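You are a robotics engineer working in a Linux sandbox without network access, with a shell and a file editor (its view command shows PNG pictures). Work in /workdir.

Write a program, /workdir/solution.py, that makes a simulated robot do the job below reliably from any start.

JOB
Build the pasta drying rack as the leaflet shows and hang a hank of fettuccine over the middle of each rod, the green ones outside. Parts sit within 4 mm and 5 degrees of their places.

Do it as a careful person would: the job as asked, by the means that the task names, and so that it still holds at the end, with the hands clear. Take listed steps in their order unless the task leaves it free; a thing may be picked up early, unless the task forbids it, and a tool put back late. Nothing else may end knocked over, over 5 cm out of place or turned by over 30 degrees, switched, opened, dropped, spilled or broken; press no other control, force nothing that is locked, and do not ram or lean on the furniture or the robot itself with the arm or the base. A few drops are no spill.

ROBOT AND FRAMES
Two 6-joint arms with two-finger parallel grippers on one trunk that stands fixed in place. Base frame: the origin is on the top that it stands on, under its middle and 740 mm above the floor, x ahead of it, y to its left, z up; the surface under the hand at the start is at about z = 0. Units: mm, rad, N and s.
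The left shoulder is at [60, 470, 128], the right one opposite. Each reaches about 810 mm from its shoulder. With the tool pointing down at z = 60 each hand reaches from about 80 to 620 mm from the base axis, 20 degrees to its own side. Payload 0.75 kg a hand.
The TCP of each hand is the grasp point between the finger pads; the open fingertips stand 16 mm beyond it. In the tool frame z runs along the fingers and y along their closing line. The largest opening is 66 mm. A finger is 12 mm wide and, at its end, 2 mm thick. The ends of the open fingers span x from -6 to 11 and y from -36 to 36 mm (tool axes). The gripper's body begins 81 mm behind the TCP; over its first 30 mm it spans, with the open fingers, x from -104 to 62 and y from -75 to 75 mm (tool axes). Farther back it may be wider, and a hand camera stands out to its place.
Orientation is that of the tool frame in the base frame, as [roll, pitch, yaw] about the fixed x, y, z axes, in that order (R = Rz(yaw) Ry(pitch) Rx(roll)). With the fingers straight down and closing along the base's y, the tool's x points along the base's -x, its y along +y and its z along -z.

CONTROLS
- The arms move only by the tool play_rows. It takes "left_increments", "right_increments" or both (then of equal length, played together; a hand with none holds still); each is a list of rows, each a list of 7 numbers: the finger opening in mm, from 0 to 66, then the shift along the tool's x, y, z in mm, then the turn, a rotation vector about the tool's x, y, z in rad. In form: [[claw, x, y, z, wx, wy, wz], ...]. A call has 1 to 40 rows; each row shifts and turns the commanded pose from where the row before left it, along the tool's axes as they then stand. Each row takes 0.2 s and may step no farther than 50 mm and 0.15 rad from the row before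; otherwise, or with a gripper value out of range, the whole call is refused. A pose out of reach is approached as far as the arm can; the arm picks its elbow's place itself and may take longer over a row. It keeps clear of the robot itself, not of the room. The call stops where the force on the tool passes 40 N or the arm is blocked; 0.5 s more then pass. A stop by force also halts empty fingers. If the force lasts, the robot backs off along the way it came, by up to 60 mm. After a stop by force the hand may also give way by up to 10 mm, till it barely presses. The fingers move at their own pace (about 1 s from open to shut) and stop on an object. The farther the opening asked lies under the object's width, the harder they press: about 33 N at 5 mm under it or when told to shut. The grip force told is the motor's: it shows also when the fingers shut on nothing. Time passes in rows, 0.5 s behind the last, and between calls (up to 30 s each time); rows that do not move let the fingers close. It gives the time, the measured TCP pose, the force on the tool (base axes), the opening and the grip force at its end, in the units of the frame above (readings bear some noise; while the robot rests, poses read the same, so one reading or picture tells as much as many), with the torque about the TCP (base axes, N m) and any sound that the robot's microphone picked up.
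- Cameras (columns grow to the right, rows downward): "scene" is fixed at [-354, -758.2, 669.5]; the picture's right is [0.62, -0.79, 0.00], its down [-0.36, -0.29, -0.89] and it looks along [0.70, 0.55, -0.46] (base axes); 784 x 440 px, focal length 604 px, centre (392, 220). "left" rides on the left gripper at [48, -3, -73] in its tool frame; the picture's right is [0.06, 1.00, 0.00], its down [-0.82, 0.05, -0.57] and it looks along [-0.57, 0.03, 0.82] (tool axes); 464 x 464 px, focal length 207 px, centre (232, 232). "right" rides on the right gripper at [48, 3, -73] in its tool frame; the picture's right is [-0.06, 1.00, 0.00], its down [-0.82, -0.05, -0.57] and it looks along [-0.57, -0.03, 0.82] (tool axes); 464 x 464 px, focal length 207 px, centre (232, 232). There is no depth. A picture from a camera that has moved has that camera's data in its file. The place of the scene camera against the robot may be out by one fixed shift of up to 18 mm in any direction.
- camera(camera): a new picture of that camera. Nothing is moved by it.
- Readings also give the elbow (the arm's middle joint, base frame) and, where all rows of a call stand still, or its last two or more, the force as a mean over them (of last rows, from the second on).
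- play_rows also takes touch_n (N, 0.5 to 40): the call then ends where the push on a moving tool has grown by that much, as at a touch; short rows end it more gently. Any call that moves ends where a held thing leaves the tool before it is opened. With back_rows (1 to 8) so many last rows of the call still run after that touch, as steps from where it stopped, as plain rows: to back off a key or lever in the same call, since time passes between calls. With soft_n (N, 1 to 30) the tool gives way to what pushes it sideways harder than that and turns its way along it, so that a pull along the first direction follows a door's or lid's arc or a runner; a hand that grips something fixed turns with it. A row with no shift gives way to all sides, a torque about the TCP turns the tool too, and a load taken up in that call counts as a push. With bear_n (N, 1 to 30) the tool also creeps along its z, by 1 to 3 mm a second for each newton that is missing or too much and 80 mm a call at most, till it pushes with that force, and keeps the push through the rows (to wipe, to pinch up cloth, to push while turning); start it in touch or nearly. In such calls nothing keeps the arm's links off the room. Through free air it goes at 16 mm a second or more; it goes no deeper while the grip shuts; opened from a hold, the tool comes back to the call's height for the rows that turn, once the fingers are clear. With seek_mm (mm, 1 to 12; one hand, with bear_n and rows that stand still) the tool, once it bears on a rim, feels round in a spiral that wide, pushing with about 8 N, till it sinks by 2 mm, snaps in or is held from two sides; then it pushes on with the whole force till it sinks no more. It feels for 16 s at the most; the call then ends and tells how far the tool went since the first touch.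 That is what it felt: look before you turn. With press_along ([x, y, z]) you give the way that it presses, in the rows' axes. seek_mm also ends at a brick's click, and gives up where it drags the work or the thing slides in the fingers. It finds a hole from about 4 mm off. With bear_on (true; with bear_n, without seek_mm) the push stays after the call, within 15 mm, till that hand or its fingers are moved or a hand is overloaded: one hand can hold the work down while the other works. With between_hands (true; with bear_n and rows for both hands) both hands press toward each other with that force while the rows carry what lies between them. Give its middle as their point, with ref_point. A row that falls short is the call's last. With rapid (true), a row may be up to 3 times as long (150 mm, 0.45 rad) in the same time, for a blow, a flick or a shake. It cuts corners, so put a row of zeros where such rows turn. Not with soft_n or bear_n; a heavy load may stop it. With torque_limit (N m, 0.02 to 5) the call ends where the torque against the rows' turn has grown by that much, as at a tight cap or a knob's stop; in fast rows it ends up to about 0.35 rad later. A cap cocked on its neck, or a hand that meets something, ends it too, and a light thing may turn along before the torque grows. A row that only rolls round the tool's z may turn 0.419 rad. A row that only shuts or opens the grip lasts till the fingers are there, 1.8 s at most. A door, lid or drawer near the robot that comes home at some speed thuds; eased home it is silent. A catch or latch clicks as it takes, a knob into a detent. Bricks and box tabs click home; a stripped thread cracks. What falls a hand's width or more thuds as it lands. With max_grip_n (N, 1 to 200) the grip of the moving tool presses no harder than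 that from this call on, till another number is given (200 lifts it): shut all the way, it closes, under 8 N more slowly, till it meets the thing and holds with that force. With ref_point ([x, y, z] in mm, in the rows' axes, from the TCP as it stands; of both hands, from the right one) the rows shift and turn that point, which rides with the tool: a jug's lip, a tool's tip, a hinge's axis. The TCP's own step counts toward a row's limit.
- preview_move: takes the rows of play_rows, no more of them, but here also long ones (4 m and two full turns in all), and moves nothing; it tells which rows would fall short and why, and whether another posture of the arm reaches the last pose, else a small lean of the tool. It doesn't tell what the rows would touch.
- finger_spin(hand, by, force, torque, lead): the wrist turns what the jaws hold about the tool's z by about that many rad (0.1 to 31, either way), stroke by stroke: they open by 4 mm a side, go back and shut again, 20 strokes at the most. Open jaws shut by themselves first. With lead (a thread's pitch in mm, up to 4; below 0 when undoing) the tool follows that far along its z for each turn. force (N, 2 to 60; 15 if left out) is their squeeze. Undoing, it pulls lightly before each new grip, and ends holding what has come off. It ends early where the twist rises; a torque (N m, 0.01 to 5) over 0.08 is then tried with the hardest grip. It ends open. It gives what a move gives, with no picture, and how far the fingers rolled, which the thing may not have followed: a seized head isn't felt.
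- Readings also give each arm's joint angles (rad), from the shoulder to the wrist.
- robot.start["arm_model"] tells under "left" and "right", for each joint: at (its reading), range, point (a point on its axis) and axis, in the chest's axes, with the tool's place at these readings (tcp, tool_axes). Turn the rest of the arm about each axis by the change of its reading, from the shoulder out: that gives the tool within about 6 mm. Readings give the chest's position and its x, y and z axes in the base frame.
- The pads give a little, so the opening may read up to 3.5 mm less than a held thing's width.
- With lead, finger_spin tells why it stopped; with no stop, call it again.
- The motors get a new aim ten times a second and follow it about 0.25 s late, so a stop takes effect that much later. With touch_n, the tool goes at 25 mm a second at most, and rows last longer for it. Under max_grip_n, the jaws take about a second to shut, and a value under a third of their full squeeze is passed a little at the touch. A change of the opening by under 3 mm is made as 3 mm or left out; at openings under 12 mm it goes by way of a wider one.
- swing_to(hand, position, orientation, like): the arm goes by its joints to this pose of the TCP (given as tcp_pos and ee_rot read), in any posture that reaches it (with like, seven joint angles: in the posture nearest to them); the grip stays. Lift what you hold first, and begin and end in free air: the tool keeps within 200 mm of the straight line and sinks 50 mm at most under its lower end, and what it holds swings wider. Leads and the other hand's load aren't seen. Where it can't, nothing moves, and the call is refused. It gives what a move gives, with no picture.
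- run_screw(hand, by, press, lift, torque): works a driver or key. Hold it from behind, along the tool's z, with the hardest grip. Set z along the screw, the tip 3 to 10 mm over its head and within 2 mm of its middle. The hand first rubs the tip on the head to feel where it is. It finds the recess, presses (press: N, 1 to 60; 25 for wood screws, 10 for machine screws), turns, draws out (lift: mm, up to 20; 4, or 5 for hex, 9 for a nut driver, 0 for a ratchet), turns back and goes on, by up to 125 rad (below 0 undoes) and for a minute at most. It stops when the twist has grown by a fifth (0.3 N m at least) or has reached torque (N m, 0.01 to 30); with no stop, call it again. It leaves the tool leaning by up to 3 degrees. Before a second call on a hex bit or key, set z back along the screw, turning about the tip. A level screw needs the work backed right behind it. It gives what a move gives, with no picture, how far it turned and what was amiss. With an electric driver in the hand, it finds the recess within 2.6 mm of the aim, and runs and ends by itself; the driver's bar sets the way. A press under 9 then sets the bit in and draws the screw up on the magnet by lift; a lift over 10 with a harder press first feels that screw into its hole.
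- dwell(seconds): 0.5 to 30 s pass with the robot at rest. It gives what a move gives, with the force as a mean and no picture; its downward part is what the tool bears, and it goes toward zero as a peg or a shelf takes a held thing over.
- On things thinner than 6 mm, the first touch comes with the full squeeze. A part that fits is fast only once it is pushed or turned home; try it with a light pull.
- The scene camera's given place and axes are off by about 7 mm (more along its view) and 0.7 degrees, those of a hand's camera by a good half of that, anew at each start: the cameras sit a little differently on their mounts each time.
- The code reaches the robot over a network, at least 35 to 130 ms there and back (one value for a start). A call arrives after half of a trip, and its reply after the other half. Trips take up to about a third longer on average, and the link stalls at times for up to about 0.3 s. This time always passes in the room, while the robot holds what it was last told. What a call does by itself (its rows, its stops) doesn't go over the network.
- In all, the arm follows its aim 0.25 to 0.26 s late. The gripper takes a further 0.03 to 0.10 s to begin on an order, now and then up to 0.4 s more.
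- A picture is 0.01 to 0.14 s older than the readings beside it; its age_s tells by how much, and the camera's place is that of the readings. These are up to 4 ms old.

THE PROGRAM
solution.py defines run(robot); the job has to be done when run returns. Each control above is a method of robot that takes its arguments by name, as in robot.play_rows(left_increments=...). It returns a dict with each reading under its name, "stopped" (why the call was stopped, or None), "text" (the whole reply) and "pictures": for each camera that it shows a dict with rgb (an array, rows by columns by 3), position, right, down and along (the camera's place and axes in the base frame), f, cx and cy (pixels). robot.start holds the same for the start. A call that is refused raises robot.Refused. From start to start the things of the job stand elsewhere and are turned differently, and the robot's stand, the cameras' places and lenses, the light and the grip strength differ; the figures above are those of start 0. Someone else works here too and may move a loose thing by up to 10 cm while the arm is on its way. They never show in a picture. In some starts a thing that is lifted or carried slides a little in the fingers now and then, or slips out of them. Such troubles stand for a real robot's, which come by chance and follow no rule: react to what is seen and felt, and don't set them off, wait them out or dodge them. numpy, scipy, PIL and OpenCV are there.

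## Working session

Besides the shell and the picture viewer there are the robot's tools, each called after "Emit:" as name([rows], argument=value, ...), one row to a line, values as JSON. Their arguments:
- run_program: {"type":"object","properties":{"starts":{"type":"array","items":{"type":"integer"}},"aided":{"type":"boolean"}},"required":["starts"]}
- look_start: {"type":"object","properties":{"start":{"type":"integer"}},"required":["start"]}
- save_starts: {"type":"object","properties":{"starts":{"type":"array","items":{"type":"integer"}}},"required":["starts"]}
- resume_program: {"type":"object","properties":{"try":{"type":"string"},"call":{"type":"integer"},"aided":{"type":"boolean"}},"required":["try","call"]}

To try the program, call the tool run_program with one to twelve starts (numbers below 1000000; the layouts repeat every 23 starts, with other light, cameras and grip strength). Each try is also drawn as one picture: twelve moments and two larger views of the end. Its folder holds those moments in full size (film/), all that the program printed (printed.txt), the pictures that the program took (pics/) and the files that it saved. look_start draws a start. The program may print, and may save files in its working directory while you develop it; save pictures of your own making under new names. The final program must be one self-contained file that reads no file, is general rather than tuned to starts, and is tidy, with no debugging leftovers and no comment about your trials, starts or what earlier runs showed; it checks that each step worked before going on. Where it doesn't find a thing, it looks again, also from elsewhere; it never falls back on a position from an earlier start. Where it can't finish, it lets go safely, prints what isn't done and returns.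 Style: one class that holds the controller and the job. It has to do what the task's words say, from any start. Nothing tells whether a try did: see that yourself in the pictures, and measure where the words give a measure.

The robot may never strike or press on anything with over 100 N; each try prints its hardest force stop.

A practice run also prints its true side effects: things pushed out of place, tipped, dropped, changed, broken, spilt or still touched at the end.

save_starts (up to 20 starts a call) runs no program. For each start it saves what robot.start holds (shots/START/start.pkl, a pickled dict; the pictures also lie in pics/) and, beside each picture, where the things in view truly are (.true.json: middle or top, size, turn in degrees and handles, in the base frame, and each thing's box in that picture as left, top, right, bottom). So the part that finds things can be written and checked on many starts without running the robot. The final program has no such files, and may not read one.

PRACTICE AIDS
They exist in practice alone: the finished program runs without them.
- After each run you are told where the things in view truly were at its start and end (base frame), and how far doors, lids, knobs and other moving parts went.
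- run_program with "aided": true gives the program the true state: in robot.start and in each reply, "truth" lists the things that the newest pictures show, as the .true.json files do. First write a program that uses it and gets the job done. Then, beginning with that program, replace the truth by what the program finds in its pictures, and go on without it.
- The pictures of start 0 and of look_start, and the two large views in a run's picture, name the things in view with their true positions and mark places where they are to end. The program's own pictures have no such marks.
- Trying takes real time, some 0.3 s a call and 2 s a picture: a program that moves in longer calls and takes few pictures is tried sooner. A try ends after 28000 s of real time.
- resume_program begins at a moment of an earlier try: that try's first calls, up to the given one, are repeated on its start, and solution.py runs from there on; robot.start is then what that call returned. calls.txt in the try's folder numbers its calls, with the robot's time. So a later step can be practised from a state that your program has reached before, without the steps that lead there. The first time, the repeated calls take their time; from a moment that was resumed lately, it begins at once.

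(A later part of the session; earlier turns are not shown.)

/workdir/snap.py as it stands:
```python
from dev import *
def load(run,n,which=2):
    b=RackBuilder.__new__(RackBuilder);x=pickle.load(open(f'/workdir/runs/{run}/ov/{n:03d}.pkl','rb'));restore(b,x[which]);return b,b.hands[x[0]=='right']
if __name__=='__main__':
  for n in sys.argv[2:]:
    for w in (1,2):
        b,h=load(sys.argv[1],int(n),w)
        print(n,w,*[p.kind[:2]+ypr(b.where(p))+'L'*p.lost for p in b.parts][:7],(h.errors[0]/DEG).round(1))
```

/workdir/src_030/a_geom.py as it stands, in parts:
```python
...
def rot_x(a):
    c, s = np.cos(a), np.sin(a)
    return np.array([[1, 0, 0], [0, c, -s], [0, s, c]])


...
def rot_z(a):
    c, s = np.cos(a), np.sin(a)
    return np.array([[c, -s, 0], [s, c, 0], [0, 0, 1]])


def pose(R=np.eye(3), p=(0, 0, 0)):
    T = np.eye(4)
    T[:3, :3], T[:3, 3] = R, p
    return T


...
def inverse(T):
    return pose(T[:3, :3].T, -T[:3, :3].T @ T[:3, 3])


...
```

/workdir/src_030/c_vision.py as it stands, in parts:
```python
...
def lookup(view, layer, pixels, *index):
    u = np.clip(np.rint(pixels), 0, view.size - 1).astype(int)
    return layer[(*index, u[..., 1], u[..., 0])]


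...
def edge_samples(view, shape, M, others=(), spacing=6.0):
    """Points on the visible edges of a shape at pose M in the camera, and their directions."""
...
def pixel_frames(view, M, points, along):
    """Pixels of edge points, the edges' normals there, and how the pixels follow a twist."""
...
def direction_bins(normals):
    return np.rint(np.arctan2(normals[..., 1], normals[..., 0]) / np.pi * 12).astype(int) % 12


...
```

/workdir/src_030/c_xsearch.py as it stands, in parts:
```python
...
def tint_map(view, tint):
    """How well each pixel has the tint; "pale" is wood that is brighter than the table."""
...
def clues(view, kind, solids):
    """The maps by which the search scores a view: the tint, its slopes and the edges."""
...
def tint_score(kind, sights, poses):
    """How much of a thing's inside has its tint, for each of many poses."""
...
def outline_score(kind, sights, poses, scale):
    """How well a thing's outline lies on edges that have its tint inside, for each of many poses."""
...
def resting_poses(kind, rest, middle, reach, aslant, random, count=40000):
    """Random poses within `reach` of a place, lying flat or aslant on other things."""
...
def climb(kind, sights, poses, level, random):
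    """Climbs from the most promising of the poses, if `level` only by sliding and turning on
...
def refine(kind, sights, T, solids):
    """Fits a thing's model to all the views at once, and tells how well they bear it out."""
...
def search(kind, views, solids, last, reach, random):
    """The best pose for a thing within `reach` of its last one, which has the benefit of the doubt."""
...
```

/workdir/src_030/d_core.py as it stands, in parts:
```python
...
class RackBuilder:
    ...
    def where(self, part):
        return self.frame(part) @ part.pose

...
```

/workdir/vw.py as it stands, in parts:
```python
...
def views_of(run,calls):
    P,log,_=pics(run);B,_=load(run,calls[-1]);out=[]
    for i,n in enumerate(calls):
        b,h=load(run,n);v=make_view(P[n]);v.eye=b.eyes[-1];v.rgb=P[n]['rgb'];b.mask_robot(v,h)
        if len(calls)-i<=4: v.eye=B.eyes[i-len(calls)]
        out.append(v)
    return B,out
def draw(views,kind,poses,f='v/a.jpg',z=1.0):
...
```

```bash
cd /workdir && cat > s1.py <<'E'
from vw import *
def setup(run,calls,kind):
    b,V=views_of(run,calls)
    part=[p for p in b.parts if p.kind==kind and p.lost]
    known=[(o.shape.boxes,b.where(o)) for o in b.parts if not o.lost]
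    return b,V,part[0],known
if __name__=='__main__':
  for run,calls,kind,T in [('030_start120',[74,76,78],'post',None),('030_start120',[87,89,91],'post',None),('030_start120',[96,98,100],'post',None),
     ('030_start118',[169,171,173],'rod',pose(rot_z(-np.pi/2),(360,190,21))),('030_start118',[178,180,182],'rod',pose(rot_z(-np.pi/2),(360,190,21)))]:
    b,V,part,known=setup(run,calls,kind);S=[clues(v,kind,known) for v in V];rng=np.random.default_rng(0)
    if T is None:
        P=resting_poses(kind,(rot_x(np.pi/2),35),np.array([195,-45,0]),30,False,rng);T=climb(kind,S,P,True,rng)[0]
    f=max((refine(kind,S,T@pose(R),known) for R in OUTLINES[kind].flips),key=lambda f:f.merit)
    t=time.time();g=search(kind,V,known,b.where(part),130,rng)
    print(run,calls,'true',ypr(f.pose),'%.2f %.2f'%(f.merit,f.quality),[outline_score(kind,S,f.pose[None],s).round(2) for s in (0,1)],tint_score(kind,S,f.pose[None]),'| found',ypr(g.pose),'%.2f %.2f'%(g.merit,g.quality),[outline_score(kind,S,g.pose[None],s).round(2) for s in (0,1)],'%.1fs'%(time.time()-t))
    draw(V,kind,[f.pose,g.pose],f'v/s{calls[0]}.jpg')
E
python3 s1.py && python3 -c "
import cv2,numpy as np
cv2.imwrite('v/a.jpg',np.vstack([cv2.imread(f'v/s{n}.jpg') for n in (74,87,169)]))"
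```

```text
030_start120 [74, 76, 78] true (151,-38,41 y179 t92) 0.77 0.50 [array([1.1]), array([0.66])] [0.89] | found (152,-82,15 y178 t88) 0.90 0.59 [array([1.22]), array([0.76])] 3.3s
030_start120 [87, 89, 91] true (157,-68,40 y1 t85) 0.63 0.42 [array([0.78]), array([0.54])] [0.87] | found (326,-49,-5 y101 t112) 0.78 0.53 [array([0.93]), array([0.61])] 2.8s
030_start120 [96, 98, 100] true (152,-17,27 y1 t86) 0.71 0.47 [array([1.02]), array([0.61])] [0.87] | found (313,30,22 y-85 t99) 0.84 0.54 [array([1.17]), array([0.75])] 2.9s
030_start118 [169, 171, 173] true (360,192,21 y-90 t1) 1.17 0.77 [array([2.]), array([1.2])] [0.46] | found (362,230,14 y-90 t3) 0.95 0.55 [array([2.12]), array([1.26])] 2.0s
030_start118 [178, 180, 182] true (360,192,22 y-90 t1) 1.23 0.83 [array([1.98]), array([1.21])] [0.45] | found (360,220,23 y-88 t22) 0.99 0.59 [array([2.07]), array([1.25])] 2.2s
```

View /workdir/v/a.jpg

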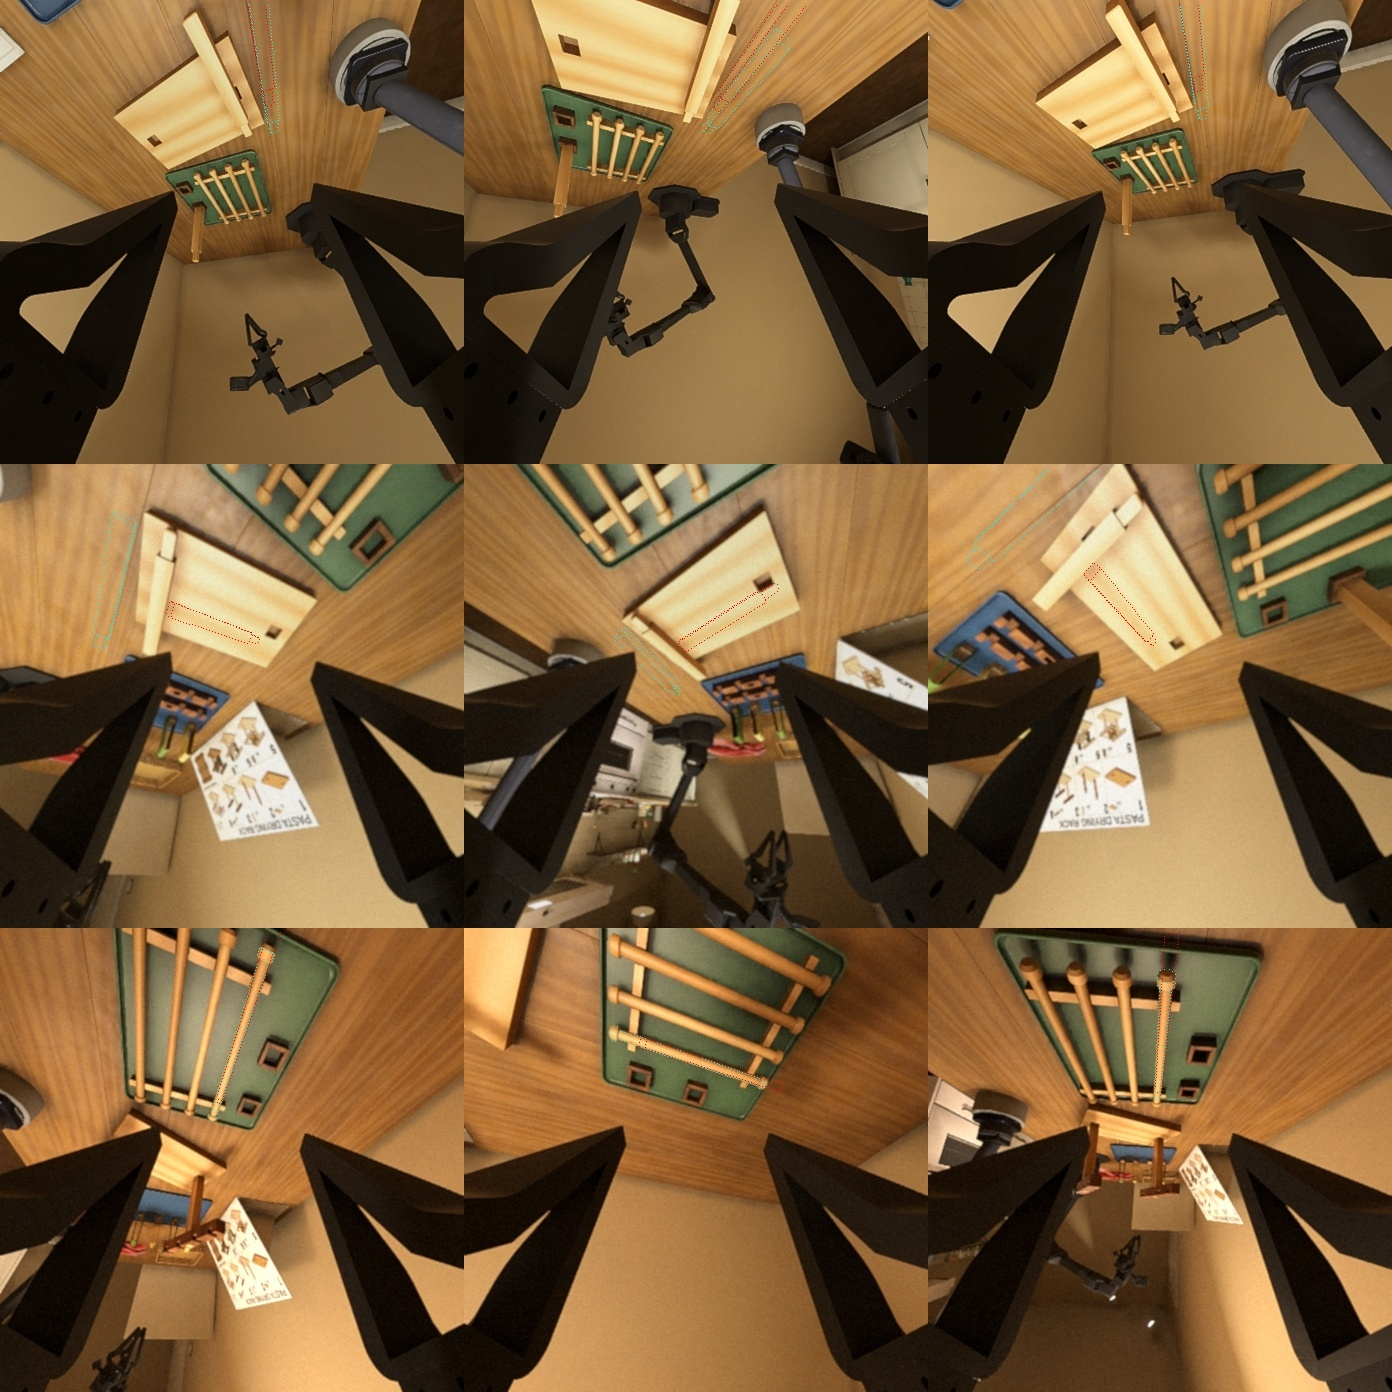

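```bash
cd /workdir && cat > s2.py <<'E'
from s1 import *
run='030_start120';kind='post'
for calls in ([74,76,78],[87,89,91],[96,98,100],[105,107,109]):
    b,V,part,known=setup(run,calls,kind);S=[clues(v,kind,known) for v in V];rng=np.random.default_rng(0)
    F=[refine(kind,S,pose(rot_z(a*DEG)@rot_x(np.pi/2),(x,y,35)),known) for a in (-5,5,15,25,175,185,195,205) for x in (190,200) for y in (-49,-35,-25)]
    f=max(F,key=lambda f:f.merit);print(calls,ypr(f.pose),f.pose[:3,2],'%.2f %.2f'%(f.merit,f.quality),[outline_score(kind,S,f.pose[None],s).round(2) for s in (0,1)],tint_score(kind,S,f.pose[None]))
    draw(V,kind,[f.pose],f'v/s{calls[0]}.jpg')
    if calls[0]==74: cv2.imwrite('v/t.jpg',np.hstack([np.dstack([s.tint*200,s.scales[1].edges.max(0)*500,s.scales[1].edges.max(0)*500]) for s in S]).clip(0,255).astype(np.uint8))
cv2.imwrite('v/a.jpg',np.vstack([cv2.imread(f'v/{n}.jpg') for n in ('s74','t','s87')]))
E
python3 s2.py
```

```text
[74, 76, 78] (194,-50,31 y-172 t98) [-0.14  0.98 -0.14] 0.71 0.63 [array([0.45]), array([0.21])] [0.21]
[87, 89, 91] (197,-48,17 y9 t88) [ 0.17 -0.99  0.04] 0.65 0.55 [array([0.38]), array([0.24])] [0.21]
[96, 98, 100] (198,-46,16 y10 t88) [ 0.18 -0.98  0.04] 0.72 0.66 [array([0.36]), array([0.15])] [0.06]
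[105, 107, 109] (198,-46,17 y10 t91) [ 0.17 -0.99 -0.02] 0.63 0.55 [array([0.31]), array([0.19])] [0.15]
```

View /workdir/v/a.jpg

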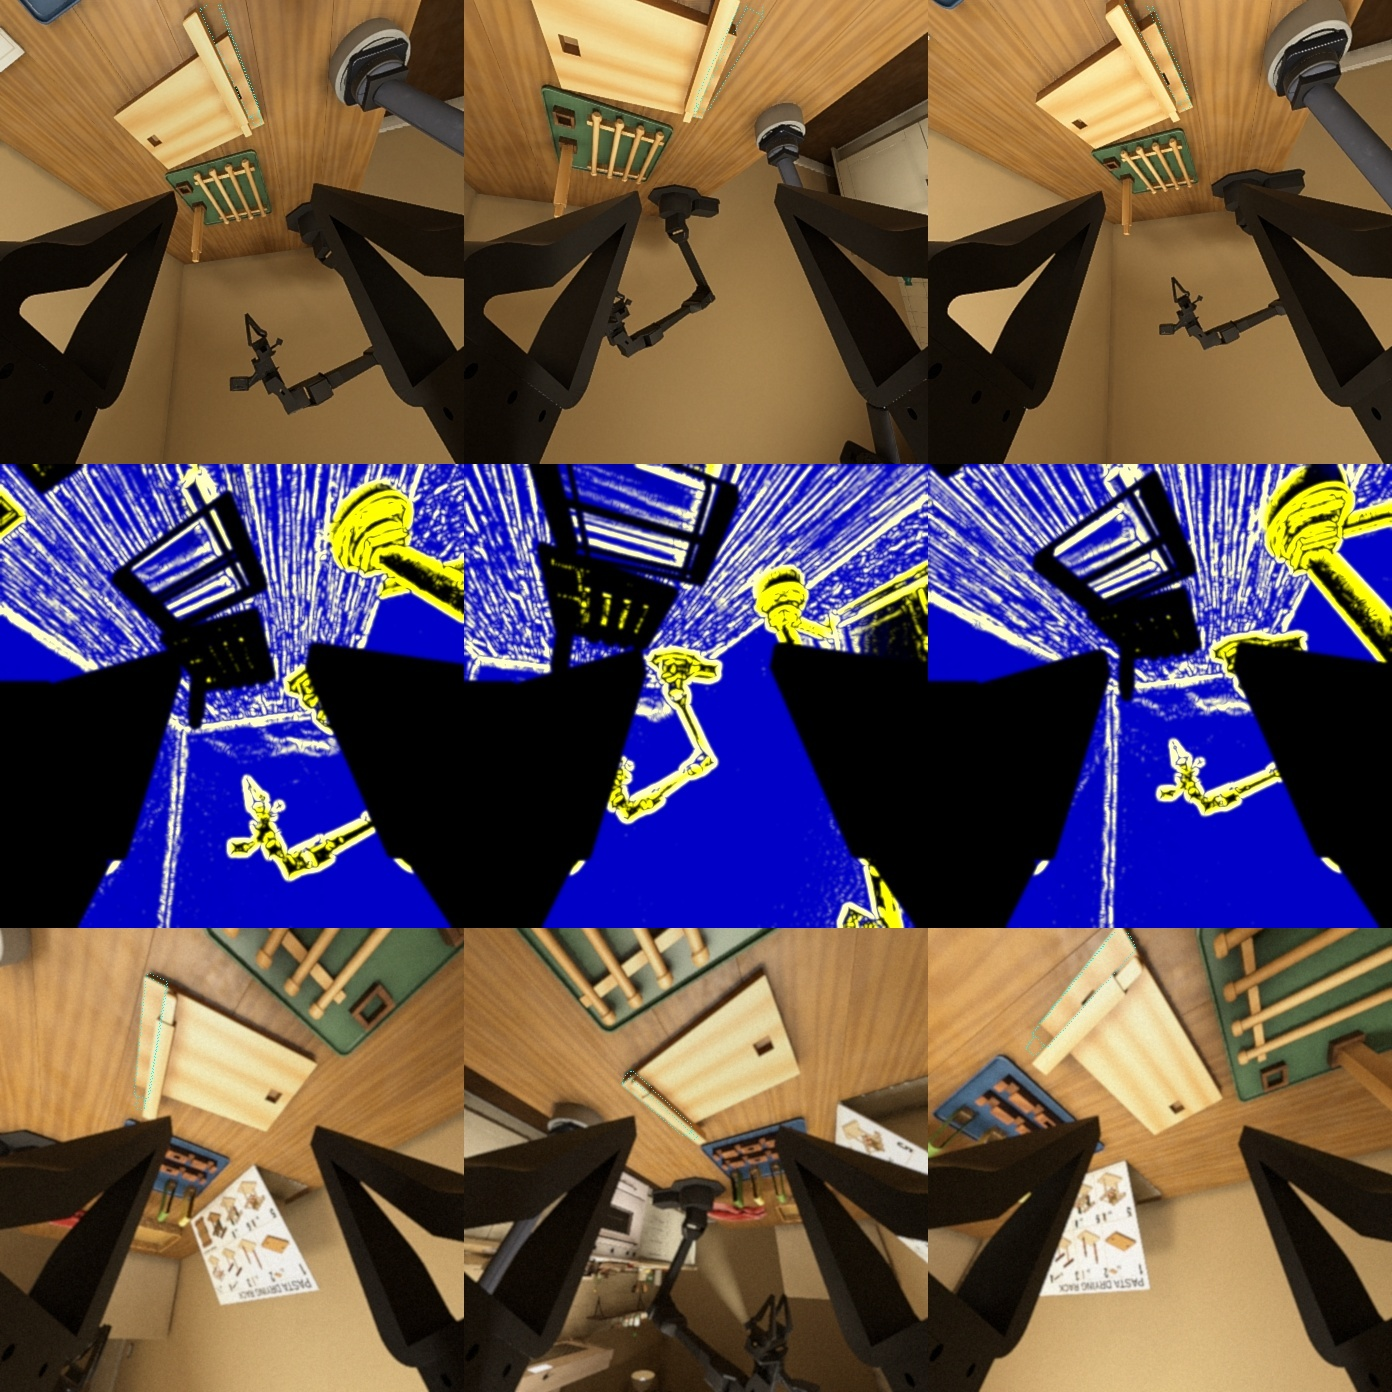

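```bash
cd /workdir && for f in runs/02[2-9]*/log.txt; do x=$(grep -E "FIND|has left" $f | sed -E 's/^([0-9]+) FIND (yellow hank|green hank|[a-z]+).*/\1:find-\2/; s/^([0-9]+) TROUBLE the (.*) has left.*/\1:DROP-\2/' | head -4 | tr '\n' ' '); [ -n "$x" ] && echo "${f:5:13} $x"; done; grep -h Trouble runs/028*/printed.txt; awk '$1>=33 && $1<=70' runs/025_start35/log.txt | grep -v "  at" | cut -c1-150
```

```text
023_start11/l 33:find-post 43:find-yellow hank 
023_start13/l 33:find-yellow hank 
023_start9/lo 33:find-bar 
024_start27/l 33:find-yellow hank 344:find-rod 
024_start28/l 346:find-yellow hank 359:find-yellow hank 372:find-yellow hank 385:find-yellow hank 
025_start29/l 33:find-yellow hank 330:find-rod 
025_start30/l 237:find-rod 
025_start32/l 35:find-bar 
025_start33/l 213:find-bar 
025_start34/l 33:find-yellow hank 
025_start35/l 37:find-post 67:find-base 81:find-base 94:find-base 
026_start31/l 119:find-bar 
026_start36/l 33:find-yellow hank 
026_start37/l 143:find-bar 
026_start39/l 96:find-bar 
026_start40/l 130:find-bar 
029_start104/ 46:find-base 60:find-base 73:find-base 86:find-base 
029_start105/ 33:find-yellow hank 
029_start112/ 126:find-bar 381:find-green hank 
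Trouble: the right arm was stopped: stopped in row 7 (right hand): the held thing left the tool; the commanded pose is now the measured one
Trouble: the rod is not where it was
Trouble: the post is not where it was
Trouble: the pictures of the rod tray do not agree
Trouble: the green hank is not where it was
Trouble: the right arm was stopped: stopped in row 7 (right hand): the held thing left the tool; the commanded pose is now the measured one
Trouble: the right arm was stopped: stopped in row 7 (right hand): the held thing left the tool; the commanded pose is now the measured one
Trouble: a post is not to be seen
Trouble: a post is not to be seen
Trouble: a rod is not to be seen
Trouble: the base is not where it was
33   look l ro90/20 po100/44
33 SURVEY ro(328,237,11 y-92 t0) ro(231,242,22 y-93 t0) ro(274,240,22 y-93 t0) ro(318,238,22 y-93 t1) ro(361,236,23 y-93 t0) po(420,253,102 y-93 t1) p
33 PICK post r w22 l60 c0.3+0.0 at [415. 158. 103.] t 78.2 cpu 19
35   look r ro78/36 ro89/64 ro78/82 ro84/83 po4/103 ro52/51
35 TROUBLE the post is not where it was
37 FIND post (409,161,103 y-90 t1)
41   look l ba91/99 ro92/59 ro79/41 ro96/49 ro80/55 ro95/31 po94/64
43   look l ba97/40 ro83/55 ro84/65 ro84/84 ro80/73 po98/48
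45   look l ro91/66 ro81/74 ro84/69 ro79/64 ro65/43 po93/80
45   recognise post 130 True 1.12/0.90 (408,159,103 y-91 t1)
47   look l ro92/68 ro91/53 ro95/59 ro92/74 ro90/72 po91/59 po82/60
49   look l ba96/52 ro100/41 ro97/38 po98/72 po95/85
49   recognise post 15 True 1.15/0.90 (408,159,103 y-92 t1)
49 found (408,159,103 y-90 t1)
49 PICK post l w22 l30 c0.3+0.0 at [410. 254. 103.] t 118.6 cpu 28
51   look l ba100/42 ro96/51 ro96/53 ro95/70 ro87/72 ro90/70 po83/98 po87/16
53   look l ba100/32 ro94/40 ro99/37 ro96/58 ro92/62 ro89/61 po93/118
57   look l ba99/53 ro99/35 ro100/37 ro98/52 ro90/54 ro98/54 po*90/129
57      truth rack post [418.0, 266.0, 140.0] -90.0 0
57 held 21.0 [1.  0.4 0.4 0.4 0.4 1.1]
57 INSERT l w22 l30 c0.3+0.0 at [325. -25. 101.] swing [0. 0.]
59   look l ba95/88 le77/47 pa87/22 ba58/39 ba55/21 po*91/130
59      truth rack post [337.0, -14.0, 148.0] -72.0 1
61   look r ba33/118 ro65/35 ro17/13 ro36/36 ro36/34 ro85/30 po*65/106 po7/32
63   look l le93/21 pa76/17 po*86/131 ba89/107
63      truth rack post [328.0, -39.0, 129.0] -84.0 6
64   look r ba14/105 ro55/32 ro6/34 ro88/30 po*35/98 ro24/38 ro81/33 po7/31
64 TROUBLE the base is not where it was
67 FIND base (235,-54,12 y-162 t0)
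```

```bash
cd /workdir && grep -c Trouble runs/028*/printed.txt; grep "post" runs/028*/printed.txt; awk '$1>=30 && $1<=50' runs/023_start11/log.txt | cut -c1-400 | head -20; ls runs/028_start102 runs/028_start102/film | head -40
```

```text
runs/028_start100/printed.txt:1
runs/028_start101/printed.txt:0
runs/028_start102/printed.txt:1
runs/028_start103/printed.txt:0
runs/028_start104/printed.txt:1
runs/028_start105/printed.txt:2
runs/028_start106/printed.txt:0
runs/028_start107/printed.txt:1
runs/028_start108/printed.txt:0
runs/028_start110/printed.txt:1
runs/028_start112/printed.txt:4
runs/028_start99/printed.txt:0
runs/028_start104/printed.txt:Trouble: the post is not where it was
runs/028_start112/printed.txt:Trouble: a post is not to be seen
runs/028_start112/printed.txt:Trouble: a post is not to be seen
31   look l ro91/52 ro87/39 ro84/50 ro86/60 ro95/63 ba83/79
33   look l ro100/45 ro71/44 ro75/31 ro75/23 ro38/19 ba84/54
33 SURVEY ro(327,246,11 y-90 t0) ro(232,242,19 y-91 t2) ro(274,243,20 y-90 t1) ro(318,243,20 y-90 t1) ro(360,233,23 y-86 t8) po(420,265,101 y-91 t1) po(419,170,101 y-90 t1)L pa(328,-307,12 y-92 t0) ba(331,-219,16 y-92 t1) ba(328,-279,17 y-92 t0) gr(235,-363,59 y-92 t0) gr(355,-367,59 y-92 t0) ye(296,-366,59 y-92 t0)L ye(415,-370,59 y-92 t1) le(592,-376,133 y-90 t30) ba(277,-24,12 y153 t0)
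33 FIND post (419,170,101 y-90 t1)
35   look l ba94/108 ro85/75 ro76/51 ro74/75 ro71/76 ro87/70 po96/25
37   look l ro89/90 ro88/56 ro56/55 ro59/66 ro61/58 po77/70
39   look l ba95/81 ro93/78 ro81/73 ro86/63 ro73/58 ro83/36 po83/53
39   recognise post 130 True 1.03/0.81 (420,170,101 y-91 t1)
41   look l ba96/66 ro93/63 ro89/32 ro80/30 ro76/28 ro78/23 po93/23 po84/32
43   look l ba95/81 ro99/54 ro81/54 ro84/56 ro67/59 ro69/62 po93/72 po88/65
43   recognise post 15 True 1.01/0.83 (418,170,101 y-89 t1)
43 found (418,170,102 y-90 t0)
43 FIND yellow hank (295,-367,59 y-92 t0)
46   look r ba98/56 le87/58 pa98/68 ba87/118 ba88/75 gr96/22 gr94/26 ye97/23
48   look r le100/34 pa96/51 ba92/66 ba67/45 gr98/26 gr83/26 ye94/19
50   look r le95/52 pa100/37 ba71/47 ba64/49 gr97/32 gr96/27 ye100/20
50   recognise yellow hank 130 True 1.08/0.88 (291,-327,61 y10 t1)
runs/028_start102:
calls.txt
film
film.png
pics
printed.txt
solution.py

runs/028_start102/film:
00_0s.png
01_26s.png
02_59s.png
03_97s.png
04_125s.png
05_162s.png
06_209s.png
07_266s.png
08_329s.png
09_458s.png
10_569s.png
11_691s.png
```

```bash
cd /workdir && cat > s2.py <<'E'
from s1 import *
run='030_start120';kind='post'
out=[]
for calls in ([74,76,78],[87,89,91],[96,98,100],[105,107,109]):
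    b,V,part,known=setup(run,calls,kind);S=[clues(v,kind,known) for v in V];rng=np.random.default_rng(0)
    if not out: F=[refine(kind,S,pose(rot_z(a*DEG)@rot_x(np.pi/2),(x,y,35)),known) for a in (190,195,200,205) for x in (212,218,224) for y in (-49,-40,-32,-25)]
    else: F=[refine(kind,S,out[0],known)]
    f=max(F,key=lambda f:f.quality);out.append(f.pose);print(calls,ypr(f.pose),f.pose[:3,2],'%.2f %.2f'%(f.merit,f.quality),[outline_score(kind,S,f.pose[None],s).round(2) for s in (0,1)],tint_score(kind,S,f.pose[None]))
    draw(V,kind,[f.pose],f'v/s{calls[0]}.jpg')
    for v in V:
        M=inverse(v.eye.pose)@f.pose;p,al,e=edge_samples(v,MODELS[kind],M);px,n,_=pixel_frames(v,M,p,al);val=lookup(v,v.maps[0],px,direction_bins(n))
        print('   ',[(int((e==k).sum()),round(float(val[e==k].mean()),2)) for k in np.unique(e) if (e==k).sum()>5],'bg',np.percentile(v.maps[0].max(0)[v.depth>0],[50,80,90,95]))
    if calls[0] in(74,87): cv2.imwrite(f'v/t{calls[0]}.jpg',np.hstack([np.dstack([tint_map(v,'pale')*200,*[(v.maps[0].max(0)-.25)*700]*2]) for v in V]).clip(0,255).astype(np.uint8))
cv2.imwrite('v/a.jpg',np.vstack([cv2.imread(f'v/{n}.jpg')[:300] for n in ('s74','t74','s87','t87')]))
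pickle.dump(out,open('p120.pkl','wb'))
E
python3 s2.py
```

```text
[74, 76, 78] (219,-43,34 y-170 t90) [-0.17  0.99 -0.  ] 1.08 0.89 [array([0.79]), array([0.46])] [0.38]
    [(19, 0.35), (20, 0.36), (20, 0.56)] bg [0.18 0.34 0.43 0.52]
    [(17, 0.49), (18, 0.51), (19, 0.51)] bg [0.16 0.34 0.44 0.53]
    [(19, 0.27), (18, 0.41), (20, 0.57)] bg [0.15 0.34 0.43 0.52]
[87, 89, 91] (219,-47,34 y-171 t90) [-0.16  0.99  0.  ] 1.02 0.85 [array([0.67]), array([0.41])] [0.19]
    [(15, 0.32), (14, 0.5), (16, 0.43)] bg [0.2  0.37 0.48 0.53]
    [(12, 0.41), (12, 0.53), (12, 0.45)] bg [0.25 0.44 0.52 0.56]
    [(19, 0.42), (19, 0.48), (20, 0.51)] bg [0.17 0.37 0.48 0.53]
[96, 98, 100] (219,-45,35 y-171 t90) [-0.16  0.99 -0.  ] 1.08 0.91 [array([0.68]), array([0.41])] [0.43]
    [(17, 0.4), (18, 0.56), (16, 0.43)] bg [0.19 0.33 0.4  0.49]
    [(25, 0.49), (26, 0.57), (26, 0.41)] bg [0.18 0.36 0.46 0.54]
    [(22, 0.29), (17, 0.43), (20, 0.57)] bg [0.17 0.33 0.43 0.52]
[105, 107, 109] (219,-47,35 y-171 t90) [-0.16  0.99  0.  ] 0.98 0.85 [array([0.58]), array([0.34])] [0.16]
    [(14, 0.4), (12, 0.52), (11, 0.4)] bg [0.21 0.39 0.49 0.54]
    [(12, 0.41), (12, 0.52), (12, 0.45)] bg [0.25 0.44 0.52 0.56]
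    [(19, 0.41), (19, 0.5), (20, 0.51)] bg [0.17 0.37 0.48 0.53]
```

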